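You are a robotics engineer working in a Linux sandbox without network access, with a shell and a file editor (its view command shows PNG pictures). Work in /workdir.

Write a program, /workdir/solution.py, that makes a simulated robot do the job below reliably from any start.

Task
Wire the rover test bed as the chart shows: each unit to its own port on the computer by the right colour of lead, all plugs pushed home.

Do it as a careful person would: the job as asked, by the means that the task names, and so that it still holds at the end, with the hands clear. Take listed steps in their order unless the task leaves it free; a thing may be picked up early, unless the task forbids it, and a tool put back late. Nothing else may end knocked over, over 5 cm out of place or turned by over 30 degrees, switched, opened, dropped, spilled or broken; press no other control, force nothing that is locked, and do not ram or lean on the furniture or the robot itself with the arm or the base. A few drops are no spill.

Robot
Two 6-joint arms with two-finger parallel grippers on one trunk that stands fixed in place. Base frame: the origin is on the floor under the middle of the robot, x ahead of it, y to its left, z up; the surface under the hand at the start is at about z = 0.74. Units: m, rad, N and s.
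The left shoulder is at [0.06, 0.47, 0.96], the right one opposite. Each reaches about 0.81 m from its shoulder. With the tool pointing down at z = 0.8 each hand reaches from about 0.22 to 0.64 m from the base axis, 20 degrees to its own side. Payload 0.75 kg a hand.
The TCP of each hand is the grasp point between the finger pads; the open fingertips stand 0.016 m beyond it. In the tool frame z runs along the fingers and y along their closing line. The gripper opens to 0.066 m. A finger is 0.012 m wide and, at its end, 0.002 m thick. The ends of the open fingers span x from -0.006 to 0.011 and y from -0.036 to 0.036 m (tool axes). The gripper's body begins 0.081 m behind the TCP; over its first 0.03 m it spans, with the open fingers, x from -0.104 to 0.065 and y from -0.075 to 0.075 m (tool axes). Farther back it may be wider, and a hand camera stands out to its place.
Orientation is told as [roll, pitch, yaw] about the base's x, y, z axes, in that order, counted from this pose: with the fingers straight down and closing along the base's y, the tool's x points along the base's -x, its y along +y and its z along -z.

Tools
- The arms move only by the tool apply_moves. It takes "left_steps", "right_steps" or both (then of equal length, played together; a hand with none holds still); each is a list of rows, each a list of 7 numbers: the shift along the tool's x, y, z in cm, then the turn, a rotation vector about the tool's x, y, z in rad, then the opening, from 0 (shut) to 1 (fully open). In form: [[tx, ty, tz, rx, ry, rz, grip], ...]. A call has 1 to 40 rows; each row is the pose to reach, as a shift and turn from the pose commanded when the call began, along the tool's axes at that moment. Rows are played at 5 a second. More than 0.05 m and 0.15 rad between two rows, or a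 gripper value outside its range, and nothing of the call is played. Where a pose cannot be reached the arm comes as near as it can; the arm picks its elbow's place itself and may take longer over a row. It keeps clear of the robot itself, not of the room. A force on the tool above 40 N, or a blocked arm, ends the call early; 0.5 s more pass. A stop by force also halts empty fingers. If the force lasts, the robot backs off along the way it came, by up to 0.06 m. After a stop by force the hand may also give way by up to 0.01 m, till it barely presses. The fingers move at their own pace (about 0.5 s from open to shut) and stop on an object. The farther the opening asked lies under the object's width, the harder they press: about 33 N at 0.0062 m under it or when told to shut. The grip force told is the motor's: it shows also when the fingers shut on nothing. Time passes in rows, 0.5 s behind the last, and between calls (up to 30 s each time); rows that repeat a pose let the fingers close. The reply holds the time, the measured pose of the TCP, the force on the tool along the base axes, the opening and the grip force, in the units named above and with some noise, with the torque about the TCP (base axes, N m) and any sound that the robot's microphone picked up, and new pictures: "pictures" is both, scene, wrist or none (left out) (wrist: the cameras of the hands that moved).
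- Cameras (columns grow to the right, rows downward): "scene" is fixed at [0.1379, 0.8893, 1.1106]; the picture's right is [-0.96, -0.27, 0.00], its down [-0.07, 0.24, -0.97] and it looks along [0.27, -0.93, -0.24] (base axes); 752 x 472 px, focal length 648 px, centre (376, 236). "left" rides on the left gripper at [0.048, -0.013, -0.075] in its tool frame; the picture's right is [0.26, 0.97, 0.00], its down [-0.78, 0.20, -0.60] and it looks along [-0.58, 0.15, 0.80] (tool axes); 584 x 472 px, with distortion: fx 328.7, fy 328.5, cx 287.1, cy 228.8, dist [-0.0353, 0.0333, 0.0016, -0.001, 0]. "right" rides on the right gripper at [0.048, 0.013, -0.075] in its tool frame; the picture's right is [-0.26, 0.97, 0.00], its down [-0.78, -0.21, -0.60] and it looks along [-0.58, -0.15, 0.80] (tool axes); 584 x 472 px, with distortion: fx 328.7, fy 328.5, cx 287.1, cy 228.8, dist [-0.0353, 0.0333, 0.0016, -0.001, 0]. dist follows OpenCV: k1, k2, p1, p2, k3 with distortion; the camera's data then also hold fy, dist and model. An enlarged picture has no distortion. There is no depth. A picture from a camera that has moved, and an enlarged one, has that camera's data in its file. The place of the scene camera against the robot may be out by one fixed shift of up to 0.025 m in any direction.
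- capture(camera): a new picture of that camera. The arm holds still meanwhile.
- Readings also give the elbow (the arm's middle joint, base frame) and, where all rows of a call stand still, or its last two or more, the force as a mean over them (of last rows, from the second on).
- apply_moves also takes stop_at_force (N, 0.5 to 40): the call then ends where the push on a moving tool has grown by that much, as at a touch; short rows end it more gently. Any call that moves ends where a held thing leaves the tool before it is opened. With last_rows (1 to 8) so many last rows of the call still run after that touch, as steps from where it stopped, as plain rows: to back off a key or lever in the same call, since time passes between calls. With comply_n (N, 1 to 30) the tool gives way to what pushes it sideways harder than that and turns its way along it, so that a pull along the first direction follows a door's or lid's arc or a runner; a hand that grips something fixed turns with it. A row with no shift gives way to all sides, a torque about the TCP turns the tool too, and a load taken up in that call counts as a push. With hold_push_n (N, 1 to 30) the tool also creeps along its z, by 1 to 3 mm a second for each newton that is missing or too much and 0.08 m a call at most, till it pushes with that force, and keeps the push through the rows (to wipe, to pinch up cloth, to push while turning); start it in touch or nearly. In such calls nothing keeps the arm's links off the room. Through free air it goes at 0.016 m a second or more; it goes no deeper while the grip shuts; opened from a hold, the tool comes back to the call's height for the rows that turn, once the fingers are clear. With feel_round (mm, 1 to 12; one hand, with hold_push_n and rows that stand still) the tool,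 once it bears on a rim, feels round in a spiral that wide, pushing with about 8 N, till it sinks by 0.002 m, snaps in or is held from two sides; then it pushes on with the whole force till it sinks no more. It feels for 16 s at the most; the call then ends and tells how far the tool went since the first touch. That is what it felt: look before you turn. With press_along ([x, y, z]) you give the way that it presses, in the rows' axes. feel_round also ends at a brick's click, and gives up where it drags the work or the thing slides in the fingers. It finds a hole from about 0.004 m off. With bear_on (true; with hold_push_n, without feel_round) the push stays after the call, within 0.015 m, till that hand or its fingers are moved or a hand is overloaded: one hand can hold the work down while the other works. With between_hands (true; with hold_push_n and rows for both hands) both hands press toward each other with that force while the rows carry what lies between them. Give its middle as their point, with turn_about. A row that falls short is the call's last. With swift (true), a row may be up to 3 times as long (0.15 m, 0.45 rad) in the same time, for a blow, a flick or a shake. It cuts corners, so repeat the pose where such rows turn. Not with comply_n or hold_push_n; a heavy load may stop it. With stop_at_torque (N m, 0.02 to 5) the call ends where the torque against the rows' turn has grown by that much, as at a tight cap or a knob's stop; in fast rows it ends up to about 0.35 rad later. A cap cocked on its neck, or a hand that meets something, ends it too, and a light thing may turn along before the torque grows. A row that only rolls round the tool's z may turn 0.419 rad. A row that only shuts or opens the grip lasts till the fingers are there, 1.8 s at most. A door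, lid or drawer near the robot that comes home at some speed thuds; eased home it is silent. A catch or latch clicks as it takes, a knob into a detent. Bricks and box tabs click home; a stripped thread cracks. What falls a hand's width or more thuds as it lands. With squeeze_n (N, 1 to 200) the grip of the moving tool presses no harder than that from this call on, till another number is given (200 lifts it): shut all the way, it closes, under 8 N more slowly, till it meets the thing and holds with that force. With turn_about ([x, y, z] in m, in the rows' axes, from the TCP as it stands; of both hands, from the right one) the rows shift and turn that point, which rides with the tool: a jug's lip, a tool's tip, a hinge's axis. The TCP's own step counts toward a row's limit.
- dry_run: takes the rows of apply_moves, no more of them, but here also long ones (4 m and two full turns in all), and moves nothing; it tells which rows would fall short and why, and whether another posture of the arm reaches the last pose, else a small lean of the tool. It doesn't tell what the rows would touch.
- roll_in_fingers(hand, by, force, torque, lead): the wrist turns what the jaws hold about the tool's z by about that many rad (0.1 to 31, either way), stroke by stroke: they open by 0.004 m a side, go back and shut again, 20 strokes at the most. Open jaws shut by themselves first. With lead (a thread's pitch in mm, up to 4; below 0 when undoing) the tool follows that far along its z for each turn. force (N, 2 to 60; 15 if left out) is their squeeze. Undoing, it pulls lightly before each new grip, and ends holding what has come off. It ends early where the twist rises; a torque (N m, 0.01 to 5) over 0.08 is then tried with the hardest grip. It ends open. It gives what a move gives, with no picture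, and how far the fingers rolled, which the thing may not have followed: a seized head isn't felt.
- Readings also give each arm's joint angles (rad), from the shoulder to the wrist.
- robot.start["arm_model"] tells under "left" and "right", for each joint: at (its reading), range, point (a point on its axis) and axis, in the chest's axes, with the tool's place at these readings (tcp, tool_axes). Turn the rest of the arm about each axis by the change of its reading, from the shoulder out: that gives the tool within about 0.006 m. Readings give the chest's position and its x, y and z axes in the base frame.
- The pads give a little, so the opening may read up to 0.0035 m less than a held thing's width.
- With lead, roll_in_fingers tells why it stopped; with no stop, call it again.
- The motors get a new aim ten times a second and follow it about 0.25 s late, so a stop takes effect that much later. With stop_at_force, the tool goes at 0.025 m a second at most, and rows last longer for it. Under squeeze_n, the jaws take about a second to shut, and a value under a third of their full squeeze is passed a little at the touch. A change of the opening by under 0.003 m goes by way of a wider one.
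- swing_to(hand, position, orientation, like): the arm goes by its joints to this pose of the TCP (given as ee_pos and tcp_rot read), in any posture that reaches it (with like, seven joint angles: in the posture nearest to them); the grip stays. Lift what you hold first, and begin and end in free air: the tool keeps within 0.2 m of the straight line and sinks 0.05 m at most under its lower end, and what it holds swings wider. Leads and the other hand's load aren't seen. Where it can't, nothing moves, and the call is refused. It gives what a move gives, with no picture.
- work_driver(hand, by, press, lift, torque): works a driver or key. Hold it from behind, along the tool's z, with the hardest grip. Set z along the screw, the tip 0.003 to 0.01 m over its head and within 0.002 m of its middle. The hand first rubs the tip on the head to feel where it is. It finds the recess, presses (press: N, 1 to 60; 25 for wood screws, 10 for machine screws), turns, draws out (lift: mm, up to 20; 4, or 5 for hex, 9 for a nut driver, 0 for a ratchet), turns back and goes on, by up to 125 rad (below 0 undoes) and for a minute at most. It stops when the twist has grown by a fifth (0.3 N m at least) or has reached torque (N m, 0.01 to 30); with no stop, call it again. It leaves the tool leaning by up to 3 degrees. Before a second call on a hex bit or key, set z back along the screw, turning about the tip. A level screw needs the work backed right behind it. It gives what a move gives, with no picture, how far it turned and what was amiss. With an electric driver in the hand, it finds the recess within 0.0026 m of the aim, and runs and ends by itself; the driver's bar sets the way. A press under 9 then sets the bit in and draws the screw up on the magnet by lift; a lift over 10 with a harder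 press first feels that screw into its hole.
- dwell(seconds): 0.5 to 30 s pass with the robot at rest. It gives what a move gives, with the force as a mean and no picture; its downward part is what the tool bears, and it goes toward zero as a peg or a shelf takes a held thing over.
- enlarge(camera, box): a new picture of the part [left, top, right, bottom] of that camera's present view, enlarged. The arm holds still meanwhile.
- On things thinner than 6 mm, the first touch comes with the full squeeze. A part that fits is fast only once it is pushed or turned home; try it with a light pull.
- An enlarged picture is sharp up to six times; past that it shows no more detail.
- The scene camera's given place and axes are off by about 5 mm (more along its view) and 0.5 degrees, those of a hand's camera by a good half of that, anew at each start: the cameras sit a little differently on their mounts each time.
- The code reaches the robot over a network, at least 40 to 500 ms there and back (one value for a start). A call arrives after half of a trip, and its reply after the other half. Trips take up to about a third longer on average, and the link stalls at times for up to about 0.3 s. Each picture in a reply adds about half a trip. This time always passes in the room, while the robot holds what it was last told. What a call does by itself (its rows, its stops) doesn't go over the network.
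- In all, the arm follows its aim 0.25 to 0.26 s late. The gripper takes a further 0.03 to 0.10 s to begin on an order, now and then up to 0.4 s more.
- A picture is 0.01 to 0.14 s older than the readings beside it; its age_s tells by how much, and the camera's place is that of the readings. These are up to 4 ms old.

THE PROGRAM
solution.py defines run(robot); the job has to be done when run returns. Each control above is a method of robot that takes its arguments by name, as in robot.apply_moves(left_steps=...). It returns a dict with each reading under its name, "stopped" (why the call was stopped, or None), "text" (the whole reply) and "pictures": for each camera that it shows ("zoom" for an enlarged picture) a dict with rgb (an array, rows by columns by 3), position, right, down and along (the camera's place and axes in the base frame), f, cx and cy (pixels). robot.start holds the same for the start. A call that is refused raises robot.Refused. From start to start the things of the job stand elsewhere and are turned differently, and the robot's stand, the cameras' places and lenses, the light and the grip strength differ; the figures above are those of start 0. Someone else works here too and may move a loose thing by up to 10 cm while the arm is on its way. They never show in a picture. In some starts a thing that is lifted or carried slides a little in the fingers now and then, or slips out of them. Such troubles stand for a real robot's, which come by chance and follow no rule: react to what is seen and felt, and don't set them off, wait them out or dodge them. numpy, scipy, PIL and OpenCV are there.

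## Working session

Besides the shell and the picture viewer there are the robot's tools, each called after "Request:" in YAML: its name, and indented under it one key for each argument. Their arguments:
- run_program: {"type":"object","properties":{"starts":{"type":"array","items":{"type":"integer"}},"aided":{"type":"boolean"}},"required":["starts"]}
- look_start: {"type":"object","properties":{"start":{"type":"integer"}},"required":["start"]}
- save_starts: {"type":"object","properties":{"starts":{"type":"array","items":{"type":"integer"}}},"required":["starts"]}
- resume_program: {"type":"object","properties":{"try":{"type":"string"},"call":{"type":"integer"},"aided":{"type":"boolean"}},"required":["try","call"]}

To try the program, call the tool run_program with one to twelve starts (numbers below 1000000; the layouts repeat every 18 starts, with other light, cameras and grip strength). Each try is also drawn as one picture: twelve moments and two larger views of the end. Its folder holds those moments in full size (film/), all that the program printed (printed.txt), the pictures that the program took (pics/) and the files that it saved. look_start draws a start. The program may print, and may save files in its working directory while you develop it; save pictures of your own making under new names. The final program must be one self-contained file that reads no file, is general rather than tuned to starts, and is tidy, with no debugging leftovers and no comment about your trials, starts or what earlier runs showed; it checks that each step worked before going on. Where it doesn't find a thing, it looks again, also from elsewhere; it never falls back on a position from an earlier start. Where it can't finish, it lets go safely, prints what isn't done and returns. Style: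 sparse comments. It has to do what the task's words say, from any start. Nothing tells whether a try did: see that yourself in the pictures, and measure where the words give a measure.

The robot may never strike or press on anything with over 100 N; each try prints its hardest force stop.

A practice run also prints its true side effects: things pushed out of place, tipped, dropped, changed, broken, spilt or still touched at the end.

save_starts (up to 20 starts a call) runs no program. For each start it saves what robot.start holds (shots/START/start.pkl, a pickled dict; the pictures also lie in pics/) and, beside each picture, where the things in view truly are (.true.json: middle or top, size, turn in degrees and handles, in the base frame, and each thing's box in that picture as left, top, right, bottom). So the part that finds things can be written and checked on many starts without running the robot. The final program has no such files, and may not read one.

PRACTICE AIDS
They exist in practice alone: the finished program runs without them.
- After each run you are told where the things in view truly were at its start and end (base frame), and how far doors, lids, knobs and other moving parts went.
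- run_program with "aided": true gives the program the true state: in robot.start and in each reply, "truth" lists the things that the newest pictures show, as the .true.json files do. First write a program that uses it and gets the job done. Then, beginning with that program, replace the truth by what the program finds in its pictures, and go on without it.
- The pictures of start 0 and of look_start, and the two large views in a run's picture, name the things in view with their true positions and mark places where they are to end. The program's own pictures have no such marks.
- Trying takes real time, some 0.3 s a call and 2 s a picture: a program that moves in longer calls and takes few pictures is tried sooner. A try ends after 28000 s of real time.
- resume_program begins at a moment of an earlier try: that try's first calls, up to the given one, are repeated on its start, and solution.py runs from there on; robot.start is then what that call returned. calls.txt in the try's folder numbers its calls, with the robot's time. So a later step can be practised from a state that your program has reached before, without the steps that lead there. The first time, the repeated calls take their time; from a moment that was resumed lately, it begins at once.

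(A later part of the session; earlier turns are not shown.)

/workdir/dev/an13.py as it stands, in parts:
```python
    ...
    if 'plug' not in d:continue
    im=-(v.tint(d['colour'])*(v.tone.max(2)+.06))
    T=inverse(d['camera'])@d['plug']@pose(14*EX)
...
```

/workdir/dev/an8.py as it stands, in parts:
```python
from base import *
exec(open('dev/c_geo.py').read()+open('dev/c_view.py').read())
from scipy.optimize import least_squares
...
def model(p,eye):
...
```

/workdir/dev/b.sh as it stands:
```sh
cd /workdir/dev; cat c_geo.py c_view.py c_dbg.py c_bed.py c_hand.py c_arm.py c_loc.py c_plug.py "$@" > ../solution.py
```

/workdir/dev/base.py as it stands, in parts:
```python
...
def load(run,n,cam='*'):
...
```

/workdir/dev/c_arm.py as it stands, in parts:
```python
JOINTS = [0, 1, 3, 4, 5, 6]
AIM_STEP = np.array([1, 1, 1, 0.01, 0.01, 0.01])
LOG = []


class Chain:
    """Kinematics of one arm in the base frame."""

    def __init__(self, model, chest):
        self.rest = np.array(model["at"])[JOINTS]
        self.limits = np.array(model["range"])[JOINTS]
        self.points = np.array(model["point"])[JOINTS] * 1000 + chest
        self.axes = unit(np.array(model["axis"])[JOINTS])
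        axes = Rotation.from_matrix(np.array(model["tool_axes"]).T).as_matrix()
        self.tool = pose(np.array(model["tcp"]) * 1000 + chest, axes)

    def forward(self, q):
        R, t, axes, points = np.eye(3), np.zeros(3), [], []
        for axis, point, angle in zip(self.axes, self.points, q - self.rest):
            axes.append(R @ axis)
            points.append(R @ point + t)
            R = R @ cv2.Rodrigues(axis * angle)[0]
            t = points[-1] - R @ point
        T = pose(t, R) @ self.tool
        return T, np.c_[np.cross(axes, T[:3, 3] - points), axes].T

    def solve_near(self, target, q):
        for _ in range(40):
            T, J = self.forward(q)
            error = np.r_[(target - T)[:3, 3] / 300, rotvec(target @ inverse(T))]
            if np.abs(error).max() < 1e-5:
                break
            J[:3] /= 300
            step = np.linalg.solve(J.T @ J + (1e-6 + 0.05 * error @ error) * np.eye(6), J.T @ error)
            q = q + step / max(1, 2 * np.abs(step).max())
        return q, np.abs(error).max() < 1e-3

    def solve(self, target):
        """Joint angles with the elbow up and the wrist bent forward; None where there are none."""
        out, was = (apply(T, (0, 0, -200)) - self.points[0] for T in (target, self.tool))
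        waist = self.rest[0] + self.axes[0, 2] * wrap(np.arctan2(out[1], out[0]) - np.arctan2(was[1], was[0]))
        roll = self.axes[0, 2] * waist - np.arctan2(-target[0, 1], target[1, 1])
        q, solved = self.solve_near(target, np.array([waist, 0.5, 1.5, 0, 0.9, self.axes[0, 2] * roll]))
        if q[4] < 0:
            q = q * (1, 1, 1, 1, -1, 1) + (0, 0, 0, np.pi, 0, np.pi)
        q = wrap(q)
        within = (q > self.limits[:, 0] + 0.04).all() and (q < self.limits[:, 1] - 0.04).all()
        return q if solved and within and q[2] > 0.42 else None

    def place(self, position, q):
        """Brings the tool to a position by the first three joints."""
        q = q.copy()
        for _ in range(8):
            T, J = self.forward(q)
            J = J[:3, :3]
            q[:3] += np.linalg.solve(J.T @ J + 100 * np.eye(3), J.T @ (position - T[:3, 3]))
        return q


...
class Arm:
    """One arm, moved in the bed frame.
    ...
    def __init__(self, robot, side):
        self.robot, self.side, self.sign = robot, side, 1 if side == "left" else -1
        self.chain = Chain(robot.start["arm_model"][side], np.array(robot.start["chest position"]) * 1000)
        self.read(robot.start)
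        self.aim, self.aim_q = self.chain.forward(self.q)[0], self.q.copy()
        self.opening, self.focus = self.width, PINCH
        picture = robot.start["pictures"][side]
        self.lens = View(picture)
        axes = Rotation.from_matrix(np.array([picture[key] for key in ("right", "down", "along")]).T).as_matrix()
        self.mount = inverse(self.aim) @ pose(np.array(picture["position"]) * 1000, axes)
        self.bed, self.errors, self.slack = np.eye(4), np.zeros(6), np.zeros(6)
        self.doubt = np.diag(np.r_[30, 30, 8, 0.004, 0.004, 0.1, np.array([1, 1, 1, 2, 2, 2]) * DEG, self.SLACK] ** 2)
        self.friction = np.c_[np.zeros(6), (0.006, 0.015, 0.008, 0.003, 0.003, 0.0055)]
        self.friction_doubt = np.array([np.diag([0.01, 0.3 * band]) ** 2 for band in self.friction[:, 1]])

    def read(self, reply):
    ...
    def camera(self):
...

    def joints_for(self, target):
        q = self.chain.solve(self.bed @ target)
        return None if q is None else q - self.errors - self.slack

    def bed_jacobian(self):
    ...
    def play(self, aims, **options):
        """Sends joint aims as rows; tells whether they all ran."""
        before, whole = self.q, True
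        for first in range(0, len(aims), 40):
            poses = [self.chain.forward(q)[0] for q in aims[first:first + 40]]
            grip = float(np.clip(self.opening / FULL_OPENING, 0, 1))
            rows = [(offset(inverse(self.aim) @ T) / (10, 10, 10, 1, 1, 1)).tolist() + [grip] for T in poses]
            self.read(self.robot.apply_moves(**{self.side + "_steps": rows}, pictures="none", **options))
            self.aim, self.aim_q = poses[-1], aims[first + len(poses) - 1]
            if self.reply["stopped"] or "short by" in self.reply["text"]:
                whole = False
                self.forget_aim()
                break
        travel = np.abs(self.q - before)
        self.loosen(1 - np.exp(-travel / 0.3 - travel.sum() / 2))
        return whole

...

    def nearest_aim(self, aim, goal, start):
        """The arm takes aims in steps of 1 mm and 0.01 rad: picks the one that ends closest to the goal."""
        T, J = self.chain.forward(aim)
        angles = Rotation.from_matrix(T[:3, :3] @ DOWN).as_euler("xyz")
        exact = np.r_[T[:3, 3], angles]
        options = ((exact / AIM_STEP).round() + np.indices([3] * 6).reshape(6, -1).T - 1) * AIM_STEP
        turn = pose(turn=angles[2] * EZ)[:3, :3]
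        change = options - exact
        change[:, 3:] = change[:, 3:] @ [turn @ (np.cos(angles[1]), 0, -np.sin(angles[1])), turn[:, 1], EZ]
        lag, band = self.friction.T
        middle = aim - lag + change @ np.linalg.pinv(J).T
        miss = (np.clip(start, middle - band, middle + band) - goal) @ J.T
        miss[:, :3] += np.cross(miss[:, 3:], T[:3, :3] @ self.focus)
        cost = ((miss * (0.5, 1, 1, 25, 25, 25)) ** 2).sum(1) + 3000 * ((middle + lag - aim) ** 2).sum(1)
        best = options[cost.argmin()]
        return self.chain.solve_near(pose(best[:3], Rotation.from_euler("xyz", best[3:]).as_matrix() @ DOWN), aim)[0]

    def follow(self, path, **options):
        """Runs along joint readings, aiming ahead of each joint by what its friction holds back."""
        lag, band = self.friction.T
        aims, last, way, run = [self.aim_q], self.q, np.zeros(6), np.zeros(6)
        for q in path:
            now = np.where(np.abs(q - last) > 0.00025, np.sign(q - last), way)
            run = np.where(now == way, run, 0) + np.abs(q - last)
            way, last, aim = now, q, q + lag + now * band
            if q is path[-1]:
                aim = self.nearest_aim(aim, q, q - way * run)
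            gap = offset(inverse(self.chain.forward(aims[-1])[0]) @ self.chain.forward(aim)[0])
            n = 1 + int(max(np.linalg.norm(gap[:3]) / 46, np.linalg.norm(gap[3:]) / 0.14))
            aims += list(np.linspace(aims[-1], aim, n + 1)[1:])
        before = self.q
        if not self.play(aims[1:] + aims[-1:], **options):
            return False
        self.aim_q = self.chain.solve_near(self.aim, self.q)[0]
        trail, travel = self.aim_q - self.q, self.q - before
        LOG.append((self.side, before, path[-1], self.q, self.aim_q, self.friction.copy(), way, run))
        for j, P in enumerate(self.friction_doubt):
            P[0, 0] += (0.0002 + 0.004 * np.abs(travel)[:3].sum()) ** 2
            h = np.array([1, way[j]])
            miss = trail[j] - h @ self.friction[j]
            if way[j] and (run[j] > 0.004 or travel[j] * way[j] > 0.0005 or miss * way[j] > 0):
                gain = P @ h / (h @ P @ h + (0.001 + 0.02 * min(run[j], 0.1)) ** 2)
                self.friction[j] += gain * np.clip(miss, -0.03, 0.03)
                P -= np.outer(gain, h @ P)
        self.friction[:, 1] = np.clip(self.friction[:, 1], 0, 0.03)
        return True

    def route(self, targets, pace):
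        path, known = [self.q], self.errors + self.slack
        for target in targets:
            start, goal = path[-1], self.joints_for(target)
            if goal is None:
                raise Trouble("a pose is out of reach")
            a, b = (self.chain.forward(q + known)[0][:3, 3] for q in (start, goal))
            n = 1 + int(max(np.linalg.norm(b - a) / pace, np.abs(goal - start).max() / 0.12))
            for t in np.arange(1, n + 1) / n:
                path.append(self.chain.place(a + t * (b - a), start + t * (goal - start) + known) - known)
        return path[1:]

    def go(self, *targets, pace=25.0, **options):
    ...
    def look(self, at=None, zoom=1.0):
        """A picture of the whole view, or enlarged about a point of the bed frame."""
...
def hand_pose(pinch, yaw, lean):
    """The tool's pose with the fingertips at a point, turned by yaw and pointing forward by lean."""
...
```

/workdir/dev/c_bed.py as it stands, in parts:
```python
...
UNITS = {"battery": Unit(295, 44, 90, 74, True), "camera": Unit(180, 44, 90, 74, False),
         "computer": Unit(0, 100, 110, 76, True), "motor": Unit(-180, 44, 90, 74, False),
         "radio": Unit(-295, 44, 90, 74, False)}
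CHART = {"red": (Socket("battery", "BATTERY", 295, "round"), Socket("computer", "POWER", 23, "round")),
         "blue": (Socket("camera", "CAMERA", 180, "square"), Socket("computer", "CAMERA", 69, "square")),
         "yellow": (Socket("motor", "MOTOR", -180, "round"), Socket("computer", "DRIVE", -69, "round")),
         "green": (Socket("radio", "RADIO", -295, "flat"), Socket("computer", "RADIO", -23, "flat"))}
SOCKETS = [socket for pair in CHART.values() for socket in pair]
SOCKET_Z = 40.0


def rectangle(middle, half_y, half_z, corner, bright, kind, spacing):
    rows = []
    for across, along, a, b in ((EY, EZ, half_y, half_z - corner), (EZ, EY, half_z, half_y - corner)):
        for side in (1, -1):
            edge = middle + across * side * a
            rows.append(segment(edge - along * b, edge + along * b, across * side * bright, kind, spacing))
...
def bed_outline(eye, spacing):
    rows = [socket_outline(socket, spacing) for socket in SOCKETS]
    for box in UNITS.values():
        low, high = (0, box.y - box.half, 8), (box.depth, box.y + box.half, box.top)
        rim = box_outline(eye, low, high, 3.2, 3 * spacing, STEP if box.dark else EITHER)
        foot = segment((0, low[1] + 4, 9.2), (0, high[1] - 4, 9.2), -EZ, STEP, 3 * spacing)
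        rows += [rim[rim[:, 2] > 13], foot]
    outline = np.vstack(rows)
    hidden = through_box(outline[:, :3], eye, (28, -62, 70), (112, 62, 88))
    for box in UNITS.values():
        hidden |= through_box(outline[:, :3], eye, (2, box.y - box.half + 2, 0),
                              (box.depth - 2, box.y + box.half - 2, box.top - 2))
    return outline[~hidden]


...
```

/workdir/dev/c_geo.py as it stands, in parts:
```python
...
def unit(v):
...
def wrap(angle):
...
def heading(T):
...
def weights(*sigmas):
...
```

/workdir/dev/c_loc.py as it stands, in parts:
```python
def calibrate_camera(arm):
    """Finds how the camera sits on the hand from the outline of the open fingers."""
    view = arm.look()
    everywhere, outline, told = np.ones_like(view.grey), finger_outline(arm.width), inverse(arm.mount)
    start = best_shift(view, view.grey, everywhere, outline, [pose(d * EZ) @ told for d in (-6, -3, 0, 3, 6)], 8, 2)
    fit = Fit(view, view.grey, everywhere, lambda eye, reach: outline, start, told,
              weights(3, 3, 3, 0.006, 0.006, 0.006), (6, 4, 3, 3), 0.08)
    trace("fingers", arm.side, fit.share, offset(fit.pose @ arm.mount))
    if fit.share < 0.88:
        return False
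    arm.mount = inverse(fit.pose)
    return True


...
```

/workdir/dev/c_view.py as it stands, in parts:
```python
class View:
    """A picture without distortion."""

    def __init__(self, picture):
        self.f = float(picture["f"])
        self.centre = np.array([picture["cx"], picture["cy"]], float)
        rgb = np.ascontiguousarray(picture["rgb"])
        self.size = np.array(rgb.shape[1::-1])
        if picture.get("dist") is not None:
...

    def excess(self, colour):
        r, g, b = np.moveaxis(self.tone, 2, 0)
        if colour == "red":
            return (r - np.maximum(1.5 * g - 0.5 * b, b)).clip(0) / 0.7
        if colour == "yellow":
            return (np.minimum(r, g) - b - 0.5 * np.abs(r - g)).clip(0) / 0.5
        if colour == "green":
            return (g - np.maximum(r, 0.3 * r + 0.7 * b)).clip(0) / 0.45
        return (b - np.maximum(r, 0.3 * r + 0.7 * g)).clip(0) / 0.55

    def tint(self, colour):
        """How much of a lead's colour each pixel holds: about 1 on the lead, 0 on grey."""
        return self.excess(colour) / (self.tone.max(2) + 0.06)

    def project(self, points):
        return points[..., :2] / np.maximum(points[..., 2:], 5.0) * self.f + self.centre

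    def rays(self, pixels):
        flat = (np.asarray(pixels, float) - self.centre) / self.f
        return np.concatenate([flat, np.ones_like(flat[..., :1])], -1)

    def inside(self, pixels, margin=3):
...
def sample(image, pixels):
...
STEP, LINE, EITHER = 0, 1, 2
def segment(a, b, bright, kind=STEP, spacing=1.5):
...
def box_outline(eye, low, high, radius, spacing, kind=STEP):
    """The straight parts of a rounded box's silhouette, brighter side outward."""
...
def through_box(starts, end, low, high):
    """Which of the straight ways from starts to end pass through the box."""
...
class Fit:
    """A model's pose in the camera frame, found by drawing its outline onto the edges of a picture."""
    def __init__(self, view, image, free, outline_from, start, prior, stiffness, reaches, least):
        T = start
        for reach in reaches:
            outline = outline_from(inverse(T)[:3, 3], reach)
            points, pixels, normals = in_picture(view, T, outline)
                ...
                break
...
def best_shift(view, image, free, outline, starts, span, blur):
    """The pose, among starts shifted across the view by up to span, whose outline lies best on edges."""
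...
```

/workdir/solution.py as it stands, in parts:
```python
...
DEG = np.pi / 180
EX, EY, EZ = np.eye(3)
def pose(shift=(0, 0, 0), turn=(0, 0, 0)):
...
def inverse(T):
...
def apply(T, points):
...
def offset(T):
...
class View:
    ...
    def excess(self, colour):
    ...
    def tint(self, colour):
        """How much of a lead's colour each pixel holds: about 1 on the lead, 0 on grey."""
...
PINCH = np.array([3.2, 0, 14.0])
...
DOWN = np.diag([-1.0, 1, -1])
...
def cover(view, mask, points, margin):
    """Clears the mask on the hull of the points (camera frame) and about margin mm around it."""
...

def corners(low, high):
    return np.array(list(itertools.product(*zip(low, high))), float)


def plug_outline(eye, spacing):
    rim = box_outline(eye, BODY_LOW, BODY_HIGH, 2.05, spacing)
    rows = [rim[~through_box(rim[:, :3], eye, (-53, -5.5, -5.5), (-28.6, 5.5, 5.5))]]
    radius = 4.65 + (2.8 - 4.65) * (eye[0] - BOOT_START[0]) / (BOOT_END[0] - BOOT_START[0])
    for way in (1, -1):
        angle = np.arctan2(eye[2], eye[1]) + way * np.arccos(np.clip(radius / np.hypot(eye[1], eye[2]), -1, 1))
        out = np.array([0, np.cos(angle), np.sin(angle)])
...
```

View /workdir/view/m.png

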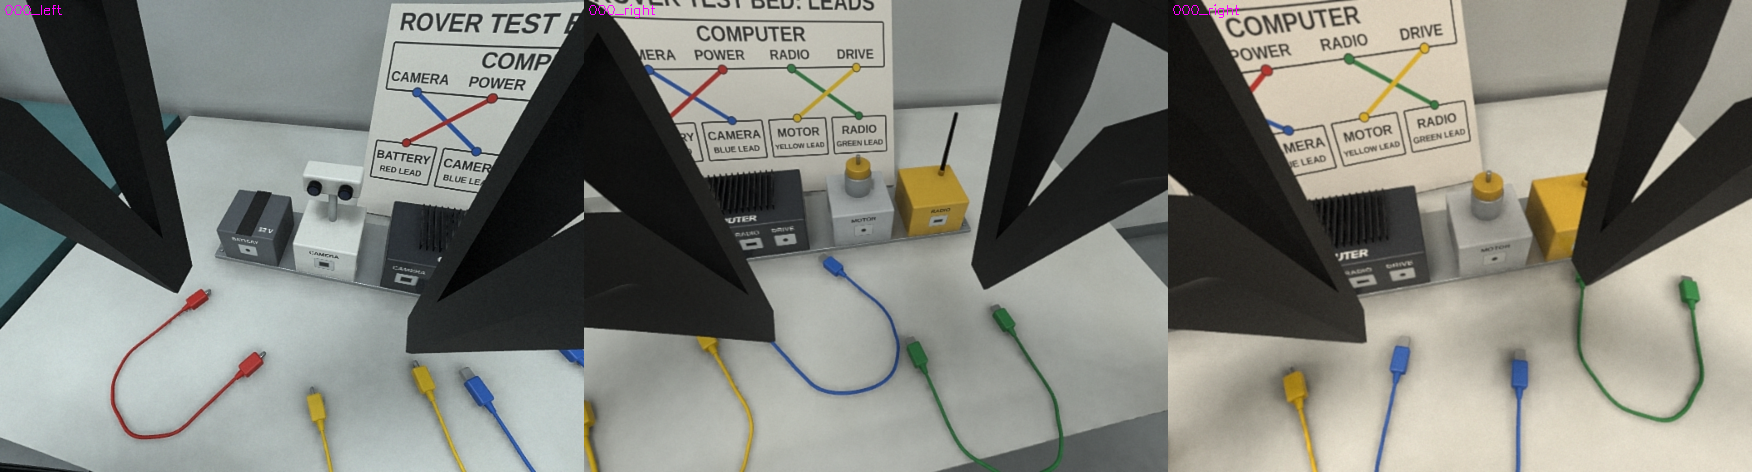

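```bash
cd /workdir; python3 - <<'E'
s=open('dev/c_arm.py').read()
a=s.index('class Chain');b=s.index('    def place(self')
s=s[:a]+'''class Chain:
    """Kinematics of one arm in the base frame."""

    def __init__(self, model, chest):
        points = np.array(model["point"])[JOINTS] * 1000
        upper = points[2] - points[1]
        self.limits = np.array(model["range"])[JOINTS]
        self.shoulder = points[1] + chest
        self.upper, self.fore = np.linalg.norm(upper), np.linalg.norm(points[4] - points[2])
        self.hand = np.linalg.norm(np.array(model["tcp"]) * 1000 - points[4])
        self.bend = np.arctan2(upper @ np.cross(model["axis"][1], EZ), upper[2]) - model["at"][1]

    def forward(self, q):
        R, place, axes, points = np.eye(3), self.shoulder, [], []
        angles = q + (0, self.bend, -self.bend, 0, 0, 0)
        for axis, angle, link in zip((-EZ, EY, EY, -EZ, EY, -EZ), angles, (0, self.upper, self.fore, 0, self.hand, 0)):
            axes.append(R @ axis)
            points.append(place)
            R = R @ cv2.Rodrigues(axis * angle)[0]
            place = place + link * R[:, 2]
        return pose(place, R), np.c_[np.cross(axes, place - points), axes].T

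    def solve(self, target):
        """The elbow-up postures for a pose, without regard to the joints' limits."""
        x, y, z = apply(target, -self.hand * EZ) - self.shoulder
        cosine = (x * x + y * y + z * z - self.upper ** 2 - self.fore ** 2) / (2 * self.upper * self.fore)
        waist, elbow = np.arctan2(y, x), np.arccos(np.clip(cosine, -1, 1))
        shoulder = np.arctan2(np.hypot(x, y), z) - np.arctan2(np.sin(elbow), self.upper / self.fore + np.cos(elbow))
        R = pose(turn=-(shoulder + elbow) * EY) @ pose(turn=-waist * EZ) @ target
        return [np.array([-waist, shoulder - self.bend, elbow + self.bend, -np.arctan2(s * R[1, 2], s * R[0, 2]),
                          s * np.arccos(np.clip(R[2, 2], -1, 1)), -np.arctan2(s * R[2, 1], -s * R[2, 0])])
                for s in (1, -1)]

    def room(self, q):
        """How far a posture is from a joint's limit or from a stretched elbow."""
        left = np.minimum(q - self.limits[:, 0], self.limits[:, 1] - q) * (1, 1, 1, 0.25, 1, 0.25)
        return min(left.min(), (q[2] - self.bend - 0.2) / 3)

'''+s[b:]
s=s.replace('''        q = self.chain.solve(self.bed @ target)
        return None if q is None else q - self.errors - self.slack
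''','''        near = self.q if near is None else near
        postures = [q - self.errors - self.slack for q in self.chain.solve(self.bed @ target)]
        postures = [q for q in postures if self.chain.room(q) > 0.035]
        return min(postures, default=None, key=lambda q: np.abs(q - near).sum() + np.abs(q[[3, 5]]).clip(2).sum() * 2)
''').replace("def joints_for(self, target):","def joints_for(self, target, near=None):").replace("self.joints_for(target)\n","self.joints_for(target, path[-1])\n")
s=s.replace('''        return self.chain.solve_near(pose(best[:3], Rotation.from_euler("xyz", best[3:]).as_matrix() @ DOWN), aim)[0]''','''        return min(self.chain.solve(pose(best[:3], Rotation.from_euler("xyz", best[3:]).as_matrix() @ DOWN)), key=lambda q: np.abs(q - aim).sum())''')
s=s.replace("self.aim_q = self.chain.solve_near(self.aim, self.q)[0]","self.aim_q = min(self.chain.solve(self.aim), key=lambda q: np.abs(q - self.q).sum())")
s=s.replace("if q is path[-1]:","if q is path[-1] and MODE[0] == 0:").replace("LOG = []","LOG = []\nMODE = [1]")
s=s.replace('''    def route(self''','''    def nudge(self, shift):
        """Shifts the focus by a few mm. The aim keeps its turn, which the arm takes only in coarse steps."""
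        J = self.chain.forward(self.aim_q)[1]
        per_mm, effect = np.linalg.pinv(J)[:, :3].T, J[:3].T + np.cross(J[3:].T, self.aim[:3, :3] @ self.focus)
        lag, band = self.friction.T
        slack = np.clip(self.aim_q - self.q - lag, -band, band)
        options = np.round(shift) + np.indices([21] * 3).reshape(3, -1).T - 10
        pull = slack + options @ per_mm
        miss = (pull - np.clip(pull, -band, band)) @ effect - self.bed[:3, :3] @ shift
        best = options[np.argmin(((miss * (0.5, 1, 1)) ** 2 + 0.003 * options ** 2).sum(1))]
        goal = min(self.chain.solve(pose(best) @ self.aim), key=lambda q: np.abs(q - self.q).sum())
        self.play(np.linspace(self.aim_q, goal, 2 + int(np.linalg.norm(best) / 4))[1:].tolist() + [goal])

    def route(self''')
s=s.replace("poses = [self.chain.forward(q)[0] for q in aims[first:first + 40]]","aims = np.array(aims)\n            poses = [self.chain.forward(q)[0] for q in aims[first:first + 40]]")
open('dev/c_arm.py','w').write(s)
E
cat > dev/x2.py <<'E'
def run(robot):
    rng = np.random.default_rng(0)
    side, y = (("left", 250), ("right", -120))[robot.start["left_ee_pos"][0] != 0.3253]
    a = Arm(robot, side)
    print(a.aim[:3, 3], robot.start[side + "_ee_pos"])
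    T0 = hand_pose((470, y, 860), 0, 35 * DEG)
    W = []
    for mode in (1, 2):
        a.go(T0); a.go(T0)
        E = []
        for k in range(25):
            T = pose(rng.normal(0, 1.2, 3)) @ T0
            mv = (lambda: a.go(T)) if mode < 2 else (lambda: a.nudge(apply(T, PINCH) - apply(a.tool, PINCH)))
            er = lambda: apply(a.tool, PINCH) - apply(T, PINCH)
            mv(); e1 = er()
            W.append((a.q, a.aim_q, a.reply[side + "_contact_force"], a.reply[side + "_wrist_torque"]))
            mv(); e2 = er()
            T = pose(4 * EX) @ T
            mv(); e3 = er()
            W.append((a.q, a.aim_q, a.reply[side + "_contact_force"], a.reply[side + "_wrist_torque"]))
            E.append(np.r_[e1, e2, e3])
        E = np.array(E)
        print(side, mode, np.sqrt((E[3:] ** 2).mean(0)), a.friction.T.ravel() * 1e3)
    tau = np.array([a.chain.forward(q)[1].T @ np.r_[np.array(f) / 1e3, m] for q, _, f, m in W]); tr = np.array([w[1] - w[0] for w in W])
    print([np.polyfit(tr[:, j], tau[:, j], 1) for j in range(6)], [round(np.corrcoef(tr[:, j], tau[:, j])[0, 1], 2) for j in range(6)])
    for yy, yaw, lean in ((450, 0, 5), (450, 0, 40), (300, 30, 30), (500, -30, 35), (100, 0, 35), (450, 10, 45), (400, 0, 0)):
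        T = hand_pose((420, yy * a.sign, 930), yaw * DEG * a.sign, lean * DEG)
        g = a.joints_for(T); a.go(T); print(g, a.q, offset(inverse(T) @ a.tool))
E
sh dev/b.sh x2.py; python3 - <<'E'
import sys,pickle;sys.path.insert(0,'/workdir')
from solution import *
for s in (0,5):
  st=pickle.load(open(f'/workdir/shots/{s}/start.pkl','rb'))
  class R:start=st
  for side in('left','right'):
    a=Arm(R,side);print(a.aim[:3,3],st[side+'_ee_pos'],(a.q-np.array(st[side+'_joint angles'])[JOINTS])*1e3,(a.joints_for(a.aim)-a.q)*1e3,a.chain.upper,a.chain.fore,a.chain.hand,a.chain.bend)
E
```

```text
[ 325.34  263.83 1101.34] [0.3253, 0.2638, 1.1013] [ 0.49  0.29  0.42  0.44 -0.1   0.27] [ 0.  0.  0. -0. -0.  0.] 305.8345631219598 299.98414958127375 199.73317200705546 0.19606382952603335Traceback (most recent call last):
  File "<stdin>", line 7, in <module>
TypeError: unsupported operand type(s) for -: 'NoneType' and 'float'
```

Request:
run_program:
  starts: [0,1]
  aided: true

```text
start 0: the program ran to its end; ended at 197 s after 161 calls; force stops 0; side effects: none; picture: runs/014_start0/film.png
truly, at the start (base frame, m): blue lead middle [0.254, -0.024, 0.746]; blue plug middle [0.343, 0.059, 0.747], turned -80.0 degrees; blue plug middle [0.367, -0.069, 0.747], turned -79.0 degrees; red lead middle [0.314, 0.267, 0.743]; red plug middle [0.426, 0.31, 0.747], turned -102.0 degrees; red plug middle [0.399, 0.183, 0.747], turned -102.0 degrees; green lead middle [0.324, -0.081, 0.743]; green plug middle [0.431, -0.028, 0.747], turned -97.0 degrees; green plug middle [0.416, -0.157, 0.747], turned -97.0 degrees; yellow lead middle [0.261, 0.072, 0.743]; yellow plug middle [0.358, 0.142, 0.747], turned -87.0 degrees; yellow plug middle [0.364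, 0.012, 0.747], turned -87.0 degrees
truly, at the end (base frame, m): blue lead middle [0.254, -0.024, 0.746]; blue plug middle [0.343, 0.059, 0.747], turned -80.0 degrees; blue plug middle [0.367, -0.069, 0.747], turned -79.0 degrees; red lead middle [0.314, 0.267, 0.743]; red plug middle [0.426, 0.31, 0.747], turned -102.0 degrees; red plug middle [0.399, 0.183, 0.747], turned -102.0 degrees; green lead middle [0.324, -0.081, 0.743]; green plug middle [0.431, -0.028, 0.747], turned -97.0 degrees; green plug middle [0.416, -0.157, 0.747], turned -97.0 degrees; yellow lead middle [0.261, 0.072, 0.743]; yellow plug middle [0.358, 0.142, 0.747], turned -87.0 degrees; yellow plug middle [0.364, 0.012, 0.747], turned -87.0 degrees; wiring chart middle [0.733, 0.111, 0.873], turned -93.0 degrees
[ 325.34  263.83 1101.34] [0.3253, 0.2638, 1.1013]
left 1 [0.52 0.44 0.43 0.58 0.53 0.55 0.53 0.7  0.37] [  2.38  -3.86   2.9  -12.73  -2.24  11.33   5.42  10.93   7.27   2.18   1.21   4.04]
left 2 [0.71 0.54 0.65 0.49 0.31 0.5  0.6  0.39 0.65] [  2.37  -3.1    2.27 -12.17  -2.13  10.77   5.43  10.94   7.23   2.16   1.2    4.03]
[array([ 7.22, -0.02]), array([-39.87,   0.03]), array([-164.55,    0.52]), array([7.68, 0.11]), array([-16.91,  -0.  ]), array([-2.18,  0.02])] [np.float64(0.12), np.float64(-0.66), np.float64(-0.93), np.float64(0.21), np.float64(-0.08), np.float64(-0.36)]
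[ 0.06  0.03  1.94 -0.01  1.09  0.06] [ 0.06  0.03  1.93 -0.01  1.09  0.07] [-0.49 -0.19  1.24 -0.    0.   -0.  ]
[ 0.09 -0.27  2.44 -0.21  0.28  0.27] [ 0.09 -0.27  2.44 -0.2   0.28  0.26] [ 0.86 -0.8  -1.43  0.   -0.    0.  ]
[ 0.69  0.08  1.97 -0.6   0.98  1.52] [ 0.69  0.08  1.97 -0.61  0.98  1.53] [-2.4  -0.12  1.6  -0.   -0.01  0.  ]
[-0.34 -0.14  2.27  0.72  0.72 -1.34] [-0.34 -0.14  2.27  0.72  0.73 -1.34] [-0.71 -2.48 -0.11  0.01 -0.   -0.  ]
[ 1.    0.37  1.59 -0.64  0.93  1.32] [ 1.    0.37  1.58 -0.65  0.93  1.31] [ 0.03 -1.22  1.45 -0.   -0.    0.01]
[ 0.21 -0.26  2.48 -1.02  0.32  1.27] [ 0.21 -0.27  2.48 -0.98  0.31  1.24] [-1.28 -1.41 -2.37  0.01 -0.   -0.01]
[ 0.19  0.1   1.84 -0.    1.2   0.19] [ 0.19  0.11  1.84 -0.02  1.2   0.22] [ 0.88  4.6   2.92 -0.02  0.01 -0.03]

start 1: the program crashed; ended at 2 s after 1 calls; force stops 0; side effects: none; picture: runs/014_start1/film.png
truly, at the start (base frame, m): blue lead middle [0.299, -0.107, 0.744]; blue plug middle [0.361, -0.003, 0.747], turned -61.0 degrees; blue plug middle [0.421, -0.119, 0.747], turned -65.0 degrees; red lead middle [0.305, 0.34, 0.743]; red plug middle [0.425, 0.344, 0.747], turned -121.0 degrees; red plug middle [0.358, 0.233, 0.747], turned -121.0 degrees; green lead middle [0.334, -0.118, 0.743]; green plug middle [0.441, -0.055, 0.747], turned -92.0 degrees; green plug middle [0.425, -0.187, 0.747], turned -88.0 degrees; yellow lead middle [0.334, 0.144, 0.743]; yellow plug middle [0.425, 0.23, 0.747], turned -83.0 degrees; yellow plug middle [0.44, 0.1, 0.747], turned -83.0 degrees
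truly, at the end (base frame, m): blue lead middle [0.299, -0.107, 0.744]; blue plug middle [0.361, -0.003, 0.747], turned -61.0 degrees; blue plug middle [0.421, -0.119, 0.747], turned -65.0 degrees; red lead middle [0.305, 0.34, 0.743]; red plug middle [0.425, 0.344, 0.747], turned -121.0 degrees; red plug middle [0.358, 0.233, 0.747], turned -121.0 degrees; green lead middle [0.334, -0.118, 0.743]; green plug middle [0.441, -0.055, 0.747], turned -92.0 degrees; green plug middle [0.425, -0.187, 0.747], turned -88.0 degrees; yellow lead middle [0.334, 0.144, 0.743]; yellow plug middle [0.425, 0.23, 0.747], turned -83.0 degrees; yellow plug middle [0.44, 0.1, 0.747], turned -83.0 degrees
[ 119.13 -448.49 1129.83] [0.3347, -0.1111, 1.0203]
Traceback (most recent call last):
  File "solution.py", line 740, in run
    a.go(T0); a.go(T0)
    ~~~~^^^^
  File "solution.py", line 603, in go
    raise Trouble("the arm was stopped on its way")
<run_path>.Trouble: the arm was stopped on its way
```

```bash
cd /workdir; python3 - <<'E'
import pickle
st=pickle.load(open(f'shots/10/start.pkl','rb'));print(st['arm_model']['right'])
s=open('dev/c_arm.py').read()
a=s.index('    def nearest_aim');b=s.index('    def follow(self');s=s[:a]+s[b:]
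a=s.index('    def nudge');b=s.index('    def route(self');s=s[:a]+s[b:]
s=s.replace('''            if q is path[-1] and MODE[0] == 0:
                aim = self.nearest_aim(aim, q, q - way * run)
''','').replace("AIM_STEP = np.array([1, 1, 1, 0.01, 0.01, 0.01])\nLOG = []\nMODE = [1]\n","")
s=s.replace("        LOG.append((self.side, before, path[-1], self.q, self.aim_q, self.friction.copy(), way, run))\n","").replace("aims = np.array(aims)\n            ","")
s=s.replace('''        self.shoulder = points''','''        mirror = -np.sign(model["axis"][0][2])
        self.signs = np.array([mirror, 1, 1, mirror, 1, mirror])
        self.shoulder = points''').replace("angles = q + (0,","angles = q * self.signs + (0,")
s=s.replace('''        return [np.array([-waist, shoulder - self.bend, elbow + self.bend, -np.arctan2(s * R[1, 2], s * R[0, 2]),
                          s * np.arccos(np.clip(R[2, 2], -1, 1)), -np.arctan2(s * R[2, 1], -s * R[2, 0])])
                for s in (1, -1)]''','''        wrists = [(-np.arctan2(s * R[1, 2], s * R[0, 2]), s * np.arccos(np.clip(R[2, 2], -1, 1)),
                   -np.arctan2(s * R[2, 1], -s * R[2, 0])) for s in (1, -1)]
        return [self.signs * (-waist, shoulder - self.bend, elbow + self.bend, *wrist) for wrist in wrists]''')
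open('dev/c_arm.py','w').write(s)
E
sh dev/b.sh x2.py; python3 - <<'E'
import sys,pickle;sys.path.insert(0,'/workdir')
from solution import *
for s in (0,5):
  st=pickle.load(open(f'/workdir/shots/{s}/start.pkl','rb'))
  class R:start=st
  for side in('left','right'):
    a=Arm(R,side);print(a.aim[:3,3],st[side+'_ee_pos'],(a.q-np.array(st[side+'_joint angles'])[JOINTS])*1e3,(a.joints_for(a.aim)-a.q)*1e3, np.abs(a.chain.forward(a.q)[1][3:].T-np.array(st['arm_model'][side]['axis'])[JOINTS]).max())
E
python3 - <<'E'
s=open('/workdir/dev/an13.py').read()
s=s.replace("im=-(v.tint(d['colour'])*(v.tone.max(2)+.06))","v.tone=v.tone.clip(0)**2.2;im=-v.excess(d['colour']);im=im/-np.quantile(im,.03)*.6")
open('/workdir/dev/an15.py','w').write(s)
E
python3 dev/an15.py
```

```text
{'at': [1.05278, 0.25534, 0.0, 1.2137, 0.00105, 1.69437, 1.04632], 'range': [[-3.05433, 3.05433], [-1.81514, 1.22173], [0.0, 0.0], [0.03491, 3.10669], [-3.05433, 3.05433], [-1.8326, 2.19911], [-3.05433, 3.05433]], 'point': [[0.06, -0.47, -0.048], [0.06, -0.47, 0.0], [0.06, -0.47, 0.0], [0.1261, -0.3541, 0.2752], [0.2246, -0.1812, 0.2955], [0.2739, -0.0948, 0.3057], [0.2726, -0.0967, 0.2009]], 'axis': [[0.0, 0.0, 1.0], [-0.8688, 0.4952, 0.0], [0.0, 0.0, 0.0], [-0.8688, 0.4952, 0.0], [0.4926, 0.8643, 0.1014], [-0.8688, 0.4951, 0.0011], [-0.0118, -0.0185, -0.9998]], 'slides': [False, False, False, False, False, False, False], 'tcp': [0.2716, -0.0985, 0.106], 'tool_axes': [[-0.9999, -0.0057, 0.0111], [-0.0059, 0.9998, -0.0185], [-0.011, -0.0185, -0.9998]]}
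[ 325.34  263.83 1101.34] [0.3253, 0.2638, 1.1013] [ 0.49  0.29  0.42  0.44 -0.1   0.27] [ 0.  0.  0. -0. -0.  0.] 0.0004535256070649918
[ 286.42  -23.92 1032.72] [0.2869, -0.0241, 1.0327] [ 0.36  0.64 -0.17  0.33 -0.54  0.02] [ 0. -0.  0. -0.  0.  0.] 2.0
[ 279.68   73.01 1058.19] [0.2796, 0.0731, 1.0582] [ 0.49 -0.82  0.75  0.16  1.15  0.15] [ 0.  0.  0.  0. -0.  0.] 0.0005082767836983478
[ 380.95 -171.82  989.31] [0.3802, -0.171, 0.9893] [-0.96  0.35  0.09 -0.55 -0.07 -0.19] [ 0. -0.  0. -0.  0.  0.] 2.0
[28.02  6.97  2.04  4.62  2.81] 0.09728652961819384
[28.02  6.97  2.04  4.62  2.81] 0.09700758830602527
[  6.    4.5   5.6   5.    6.2   5.7   6.3   4.6   5.8   4.7   6.2   4.9   6.    5.6   6.2   5.8   5.9   5.6   6.1   6.    6.4   5.7   6.3   5.1   6.1   5.4   6.3   5.2 745.5 744.6 747.1 745.1]
[-0.17  0.22 -0.25] [0.49 0.82 0.46]
```

```bash
cd /workdir; python3 - <<'E'
s=open('dev/c_arm.py').read()
s=s.replace("return pose(place, R), np.c_[np.cross(axes, place - points), axes].T","return pose(place, R), np.c_[np.cross(axes, place - points), axes].T * self.signs")
open('dev/c_arm.py','w').write(s)

s=open('dev/c_view.py').read()
a=s.index('    def excess(self');b=s.index('    def project(self')
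s=s[:a]+'''    def tint(self, colour):
        """How much of a lead's colour each pixel holds: about 1 on the lead, 0 on grey."""
        return excess(self.tone, colour) / (self.tone.max(2) + 0.06)

    def cutout(self, colour):
        """From -1 on a lead to 0 beside it, in step with the light, so that blur leaves its edges in place."""
        amount = excess(self.tone.clip(0) ** 2.2, colour)
        nearby = cv2.blur(cv2.dilate(amount, np.ones((21, 21))), (9, 9))
        return -amount / (nearby + 0.02)

'''+s[b:]
s=s.replace('class View:','''def excess(tone, colour):
    r, g, b = np.moveaxis(tone, -1, 0)
    if colour == "red":
        return (r - np.maximum(1.5 * g - 0.5 * b, b)).clip(0) / 0.7
    if colour == "yellow":
        return (np.minimum(r, g) - b - 0.5 * np.abs(r - g)).clip(0) / 0.5
    if colour == "green":
        return (g - np.maximum(r, 0.3 * r + 0.7 * b)).clip(0) / 0.45
    return (b - np.maximum(r, 0.3 * r + 0.7 * g)).clip(0) / 0.55


class View:''')
open('dev/c_view.py','w').write(s)

s=open('dev/c_geo.py').read()
s+='''def corners(low, high):
    return np.array(list(itertools.product(*zip(low, high))), float)


def box_distance(points, low, high):
    outside = np.maximum(np.subtract(low, points), np.subtract(points, high))
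    return np.linalg.norm(outside.clip(0), axis=-1) + outside.max(-1).clip(None, 0)


'''
open('dev/c_geo.py','w').write(s)

s=open('dev/c_bed.py').read()
s=s.replace('''SOCKET_Z = 40.0
''','''SOCKET_Z = 40.0
PLATE = (0, -364, 0), (125, 364, 10)
CASES = [((0, box.y - box.half, 0), (box.depth, box.y + box.half, box.top)) for box in UNITS.values()]
FITTINGS = [((28, -62, 70), (112, 62, 88)),  # heat sink
            ((47, 172, 70), (63, 188, 130)), ((28, 143, 126), (80, 217, 166)),  # camera mast and head
            ((30, -205, 70), (80, -155, 138)),  # motor
            ((63, -324, 70), (77, -310, 195))]  # aerial
''')
a=s.index('    hidden = through_box');b=s.index('    return outline[~hidden]')
s=s[:a]+'''    boxes = FITTINGS + [(np.add(low, 2), np.subtract(high, 2)) for low, high in CASES]
    hidden = np.any([through_box(outline[:, :3], eye, *box) for box in boxes], 0)
'''+s[b:]
open('dev/c_bed.py','w').write(s)
E
cat > dev/c_plug.py <<'E'
# Plug frame: origin in the middle of the body's front, x along the metal tip, z up.
BODY = (-28, -8.5, -7), (0, 8.5, 7)
BOOT = (-40, -3.5, -3.5), (-28, 3.5, 3.5)
TAIL = (-52, -1.8, -3), (-40, 1.8, 1.5)
MIDDLE = np.array([-14.0, 0, 0])
TIPS = {"red": (8, 2.8, 2.8), "yellow": (8, 2.8, 2.8), "blue": (11, 6, 4), "green": (7, 6, 2.3)}


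def plug_outline(eye, spacing):
    rim = box_outline(eye, *BODY, 2.0, spacing)
    rows = [rim[~through_box(rim[:, :3], eye, (-48, -4.6, -4.6), (-28.6, 4.6, 4.6))]]
    radius = 4.62 + 0.151 * (eye[0] + 28)
    for way in (1, -1):
        angle = np.arctan2(eye[2], eye[1]) + way * np.arccos(np.clip(radius / np.hypot(eye[1], eye[2]), -1, 1))
        out = np.array([0, np.cos(angle), np.sin(angle)])
        side = segment(4.62 * out - 28 * EX, 3.11 * out - 38 * EX, out, STEP, spacing)
        rows.append(side[~through_box(2 * side[:, :3] - eye, eye, *BODY)])
    return np.vstack(rows)


def turned(plug, turn):
    return plug @ pose(MIDDLE, turn) @ pose(-MIDDLE)


def lying(middle, yaw):
    return pose(middle, yaw * EZ) @ pose(-MIDDLE)


def apart(plug, other):
    return np.linalg.norm(apply(plug, MIDDLE) - apply(other, MIDDLE))


def fit_plug(view, image, free, expected, stiffness, span=0.0, turns=((0, 0, 0),)):
    scale, start = view.f / expected[2, 3], expected
    if span:
        starts = [pose(d * unit(expected[:3, 3])) @ turned(expected, turn) for d in (-4, 0, 4) for turn in turns]
        start = best_shift(view, image, free, plug_outline(inverse(expected)[:3, 3], 1.5), starts, span,
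                           max(1.5, span * scale / 14))
    spacing = float(np.clip(4 / scale, 0.6, 1.5))
    return Fit(view, image, free, lambda eye: plug_outline(eye, spacing), start, expected, stiffness,
               (4 + 1.5 * scale, 3 + scale, 3 + scale / 2, 3, 3), 0.12)


def hide_plug(view, free, T, colour, margin):
    length, half_y, half_z = TIPS[colour]
    for box in (BODY, ((0, -half_y, -half_z), (length, half_y, half_z)), ((-50, -4.5, -6), (-28, 4.5, 4.5))):
        cover(view, free, apply(T, corners(*box)), margin)


def overlap(view, mask, T):
    """How well a plug's picture and the mask agree, from 0 to 1."""
    hulls = [view.project(apply(T, corners(*box))) for box in ((np.add(BODY[0], 0.5), np.add(BODY[1], -0.5)), BOOT, TAIL)]
    middle = apply(T, MIDDLE)
    low, high = (np.clip(view.project(middle) + d * view.f / middle[2], 0, view.size).astype(int) for d in (-36, 36))
    window = np.s_[low[1]:high[1], low[0]:high[0]]
    drawn = np.zeros(mask[window].shape, np.uint8)
    if not drawn.size:
        return 0.0
    for hull in hulls:
        cv2.fillConvexPoly(drawn, cv2.convexHull(((hull - low) * 8).astype(np.int32)), 1, shift=3)
    drawn, free = drawn > 0, view.free[window] > 0.5
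    both = (drawn & mask[window] & free).sum()
    return both / (1 + (drawn & free).sum() + 0.5 * (~drawn & mask[window] & free).sum())


def find_plugs(view, camera, colour):
    """The plugs of a colour that lie on the table, in the bed frame, each with a score."""
    table = np.stack(np.mgrid[-400:120:1.5, -640:640:1.5, 9:10], -1)[:, :, 0]
    pixels = view.project(apply(inverse(camera), table)).astype(np.float32)
    tint = view.tint(colour)
    from_above = cv2.remap(tint * view.free, pixels.clip(-99, 9999), None, cv2.INTER_LINEAR) > 0.4
    from_above &= (table[..., 0] < -4) | (np.abs(table[..., 1]) > 364)
    thick = cv2.distanceTransform(from_above.astype(np.uint8), cv2.DIST_L2, 5) * 1.5 > 6.5
    count, labels, stats, _ = cv2.connectedComponentsWithStats(thick.astype(np.uint8))
    found, image, mask = [], None, tint > 0.4
    for label in range(1, count):
        middle = table[labels == label].mean(0)
        if stats[label, 4] > 900 or any(through_box(middle, camera[:3, 3], *box) for box in CASES + FITTINGS):
            continue
        image = view.cutout(colour) if image is None else image
        middle += (middle - camera[:3, 3]) * 2 / (camera[2, 3] - 9)
        guesses = [inverse(camera) @ lying(middle, yaw * DEG) @ pose(d * EX)
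                   for yaw in range(0, 360, 15) for d in (-6, 1, 8)]
        scores = np.array([overlap(view, mask, T) for T in guesses])
        best = int(scores.argmax())
        reverse = max(np.arange(best + 30, best + 43) % len(guesses), key=scores.item)
        fits = [fit_plug(view, image, view.free, guesses[k], weights(8, 8, 1, 0.05, 0.05, 0.2)) for k in (best, reverse)]
        score, fit = max(((overlap(view, mask, fit.pose), fit) for fit in fits), key=lambda item: item[0])
        rim = view.project(apply(fit.pose, corners((-34, -8, -6), (0, 8, 6))))
        shown = (view.inside(rim) & (sample(view.free, rim) > 0.5)).mean()
        if score > 0.5 and shown > 0.7 and fit.share > 0.45:
            found.append((score * shown, camera @ fit.pose, fit))
    return found


E
sed -i 's/outline_from(inverse(T)\[:3, 3\], reach)/outline_from(inverse(T)[:3, 3])/' dev/c_view.py; sed -i 's/lambda eye, reach/lambda eye/' dev/c_loc.py
sh dev/b.sh x2.py
cat > dev/t2.py <<'E'
from base import *
sys.path.insert(0,'.')
from solution import *
B=pickle.load(open('dev/beds.pkl','rb'));LAY=pickle.load(open('dev/lay.pkl','rb'))
ims=[];tt=0
for s in range(18):
  st=pickle.load(open(f'shots/{s}/start.pkl','rb'))
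  class R:
    start=st
    def capture(camera):return st
  for side in('left','right'):
    a=Arm(R,side);v=a.look();cam=inverse(B[s,side][0])@a.camera
    out=[];t0=time.time()
    for c in CHART:
      F=find_plugs(v,cam,c)
      tr=[LAY[s][0]@p for p in LAY[s][1][c]]
      for sc,P,f in F:
        P=B[s,side][0]@P;t=min(tr,key=lambda t:apart(t,P))
        out.append(f"{c[0]}{sc:.2f}/{f.share:.1f}/{apart(t,P):.0f}/{wrap(heading(P)-heading(t))/DEG:.0f}")
      for t in tr:
        u=v.project(apply(inverse(a.camera)@t,corners((-55,-28,0),(20,28,0))))
        if (v.inside(u)&(sample(v.free,u)>.5)).all() and not any(apart(t,B[s,side][0]@P)<50 for _,P,_ in F):out.append('MISS'+c)
    tt+=time.time()-t0
    print(s,side[0],*out)
print(tt/36)
E
python3 dev/t2.py
```

```text
0 l r0.89/0.9/3/1 r0.87/1.0/5/3 y0.91/1.0/7/2 g0.82/0.9/6/3
0 r r0.73/0.7/17/-3 b0.89/0.8/16/0 b0.88/0.9/11/-5 y0.90/1.0/20/-3 y0.92/1.0/16/-2 g0.77/0.9/9/-5 g0.89/1.0/12/-2
1 l r0.75/0.6/17/4 b0.82/0.7/10/-4 b0.63/1.0/15/2 y0.84/0.9/16/3 y0.87/1.0/15/1 g0.80/1.0/18/2
1 r b0.90/0.8/19/-0 b0.86/0.8/16/-3 y0.85/0.9/23/-1 g0.83/1.0/17/-2 g0.84/0.9/19/1
2 l r0.61/0.9/26/-3 b0.85/0.6/29/-1 y0.94/1.0/27/0 y0.93/0.8/25/-1
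2 r b0.90/0.9/17/-4 b0.85/0.9/16/-3 y0.92/1.0/17/-2 g0.75/0.9/26/-3
3 l r0.84/0.6/13/6 r0.91/0.9/11/2 b0.82/0.9/14/1 y0.88/0.9/13/-2 y0.92/1.0/13/2
3 r b0.89/1.0/3/-1 y0.87/1.0/6/0 g0.86/0.9/7/-1 g0.89/0.9/5/1
4 l r0.91/1.0/12/2 r0.88/1.0/10/0 b0.85/0.9/9/0
4 r r0.64/0.9/26/2 b0.92/0.9/17/3 y0.91/1.0/24/1 g0.72/0.9/22/2 g0.81/0.9/18/4
5 l r0.82/1.0/23/1 r0.89/0.9/22/-3 y0.92/1.0/23/-2
5 r b0.87/0.8/14/-0 b0.89/0.9/13/-4 y0.88/0.9/11/-1 y0.68/0.9/12/-0 g0.82/0.9/14/-2
6 l r0.81/0.9/2/5 r0.90/1.0/3/0 b0.84/0.7/4/-0 y0.88/0.9/5/-2 y0.86/0.9/4/3
6 r b0.78/0.6/21/3 b0.88/0.9/15/2 y0.65/1.0/18/2 g0.80/1.0/16/2 g0.85/1.0/14/2
7 l r0.84/0.7/20/2 r0.86/1.0/17/2 y0.88/1.0/14/2 y0.85/0.9/15/2
7 r b0.70/0.8/14/-3 b0.85/0.9/6/-7 g0.87/0.9/5/-6 g0.64/0.9/13/-1
8 l r0.86/0.9/22/-0 r0.91/1.0/17/-2 y0.70/0.9/16/-0 y0.93/1.0/17/-2 g0.81/0.9/13/-2
8 r r0.86/0.8/30/1 b0.87/0.9/37/-2 b0.80/0.8/40/-5 y0.90/1.0/31/-1 y0.87/1.0/30/0 g0.78/1.0/33/-2 g0.76/1.0/34/0
9 l r0.85/1.0/14/-0 r0.88/1.0/17/-3 b0.86/0.9/17/-1 y0.87/0.8/13/2
9 r b0.88/0.9/7/-1 b0.89/0.9/12/-5 y0.89/1.0/3/-2 g0.75/0.7/15/-3
10 l r0.79/0.8/32/2 r0.79/1.0/37/-3 b0.84/0.9/43/1 y0.93/1.0/37/-1 y0.90/0.8/40/-0
10 r b0.79/0.7/24/-7 g0.81/0.9/27/-5 g0.74/1.0/34/0
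11 l r0.84/1.0/10/2 r0.92/0.9/12/-0
11 r b0.92/1.0/10/-0 b0.87/0.7/11/-4 g0.82/0.9/8/2
12 l r0.82/0.9/13/4 b0.70/0.7/15/2 b0.87/1.0/13/-1 y0.94/1.0/10/1 y0.92/1.0/10/-0 g0.76/0.8/14/-1
12 r b0.91/0.8/8/5 b0.90/1.0/9/0 g0.86/1.0/6/5
13 l r0.84/0.9/22/8 r0.78/1.0/36/5 b0.84/0.8/5/1 y0.91/1.0/2/4 y0.91/1.0/16/6
13 r b0.90/0.8/7/0 b0.86/1.0/8/-2 y0.87/0.9/4/0 g0.83/1.0/8/-0
14 l r0.85/1.0/15/-3 r0.90/1.0/18/-4 y0.90/1.0/21/-2
14 r b0.81/0.6/21/12 b0.87/0.9/13/7 y0.68/0.9/28/5 y0.91/1.0/24/7 g0.79/0.9/32/3
15 l r0.85/1.0/6/2 y0.91/1.0/6/-0 y0.90/1.0/6/1
15 r b0.92/0.9/11/1 y0.89/0.9/12/0 g0.91/1.0/14/2 g0.80/1.0/16/-0
16 l r0.83/0.8/27/7 r0.90/1.0/31/4 y0.90/1.0/36/4
16 r b0.92/0.9/16/-1 y0.93/0.9/13/1 y0.87/1.0/15/-2 g0.79/1.0/14/-0
17 l r0.87/1.0/24/-0 r0.81/1.0/27/-2 b0.87/0.9/27/0 y0.94/1.0/23/-1 y0.92/0.9/25/-2
17 r r0.85/0.9/42/1 b0.86/0.7/34/2 b0.92/1.0/33/-2 y0.89/1.0/40/-3 g0.81/0.6/33/-3 g0.83/1.0/34/-1
0.3782089948654175
```

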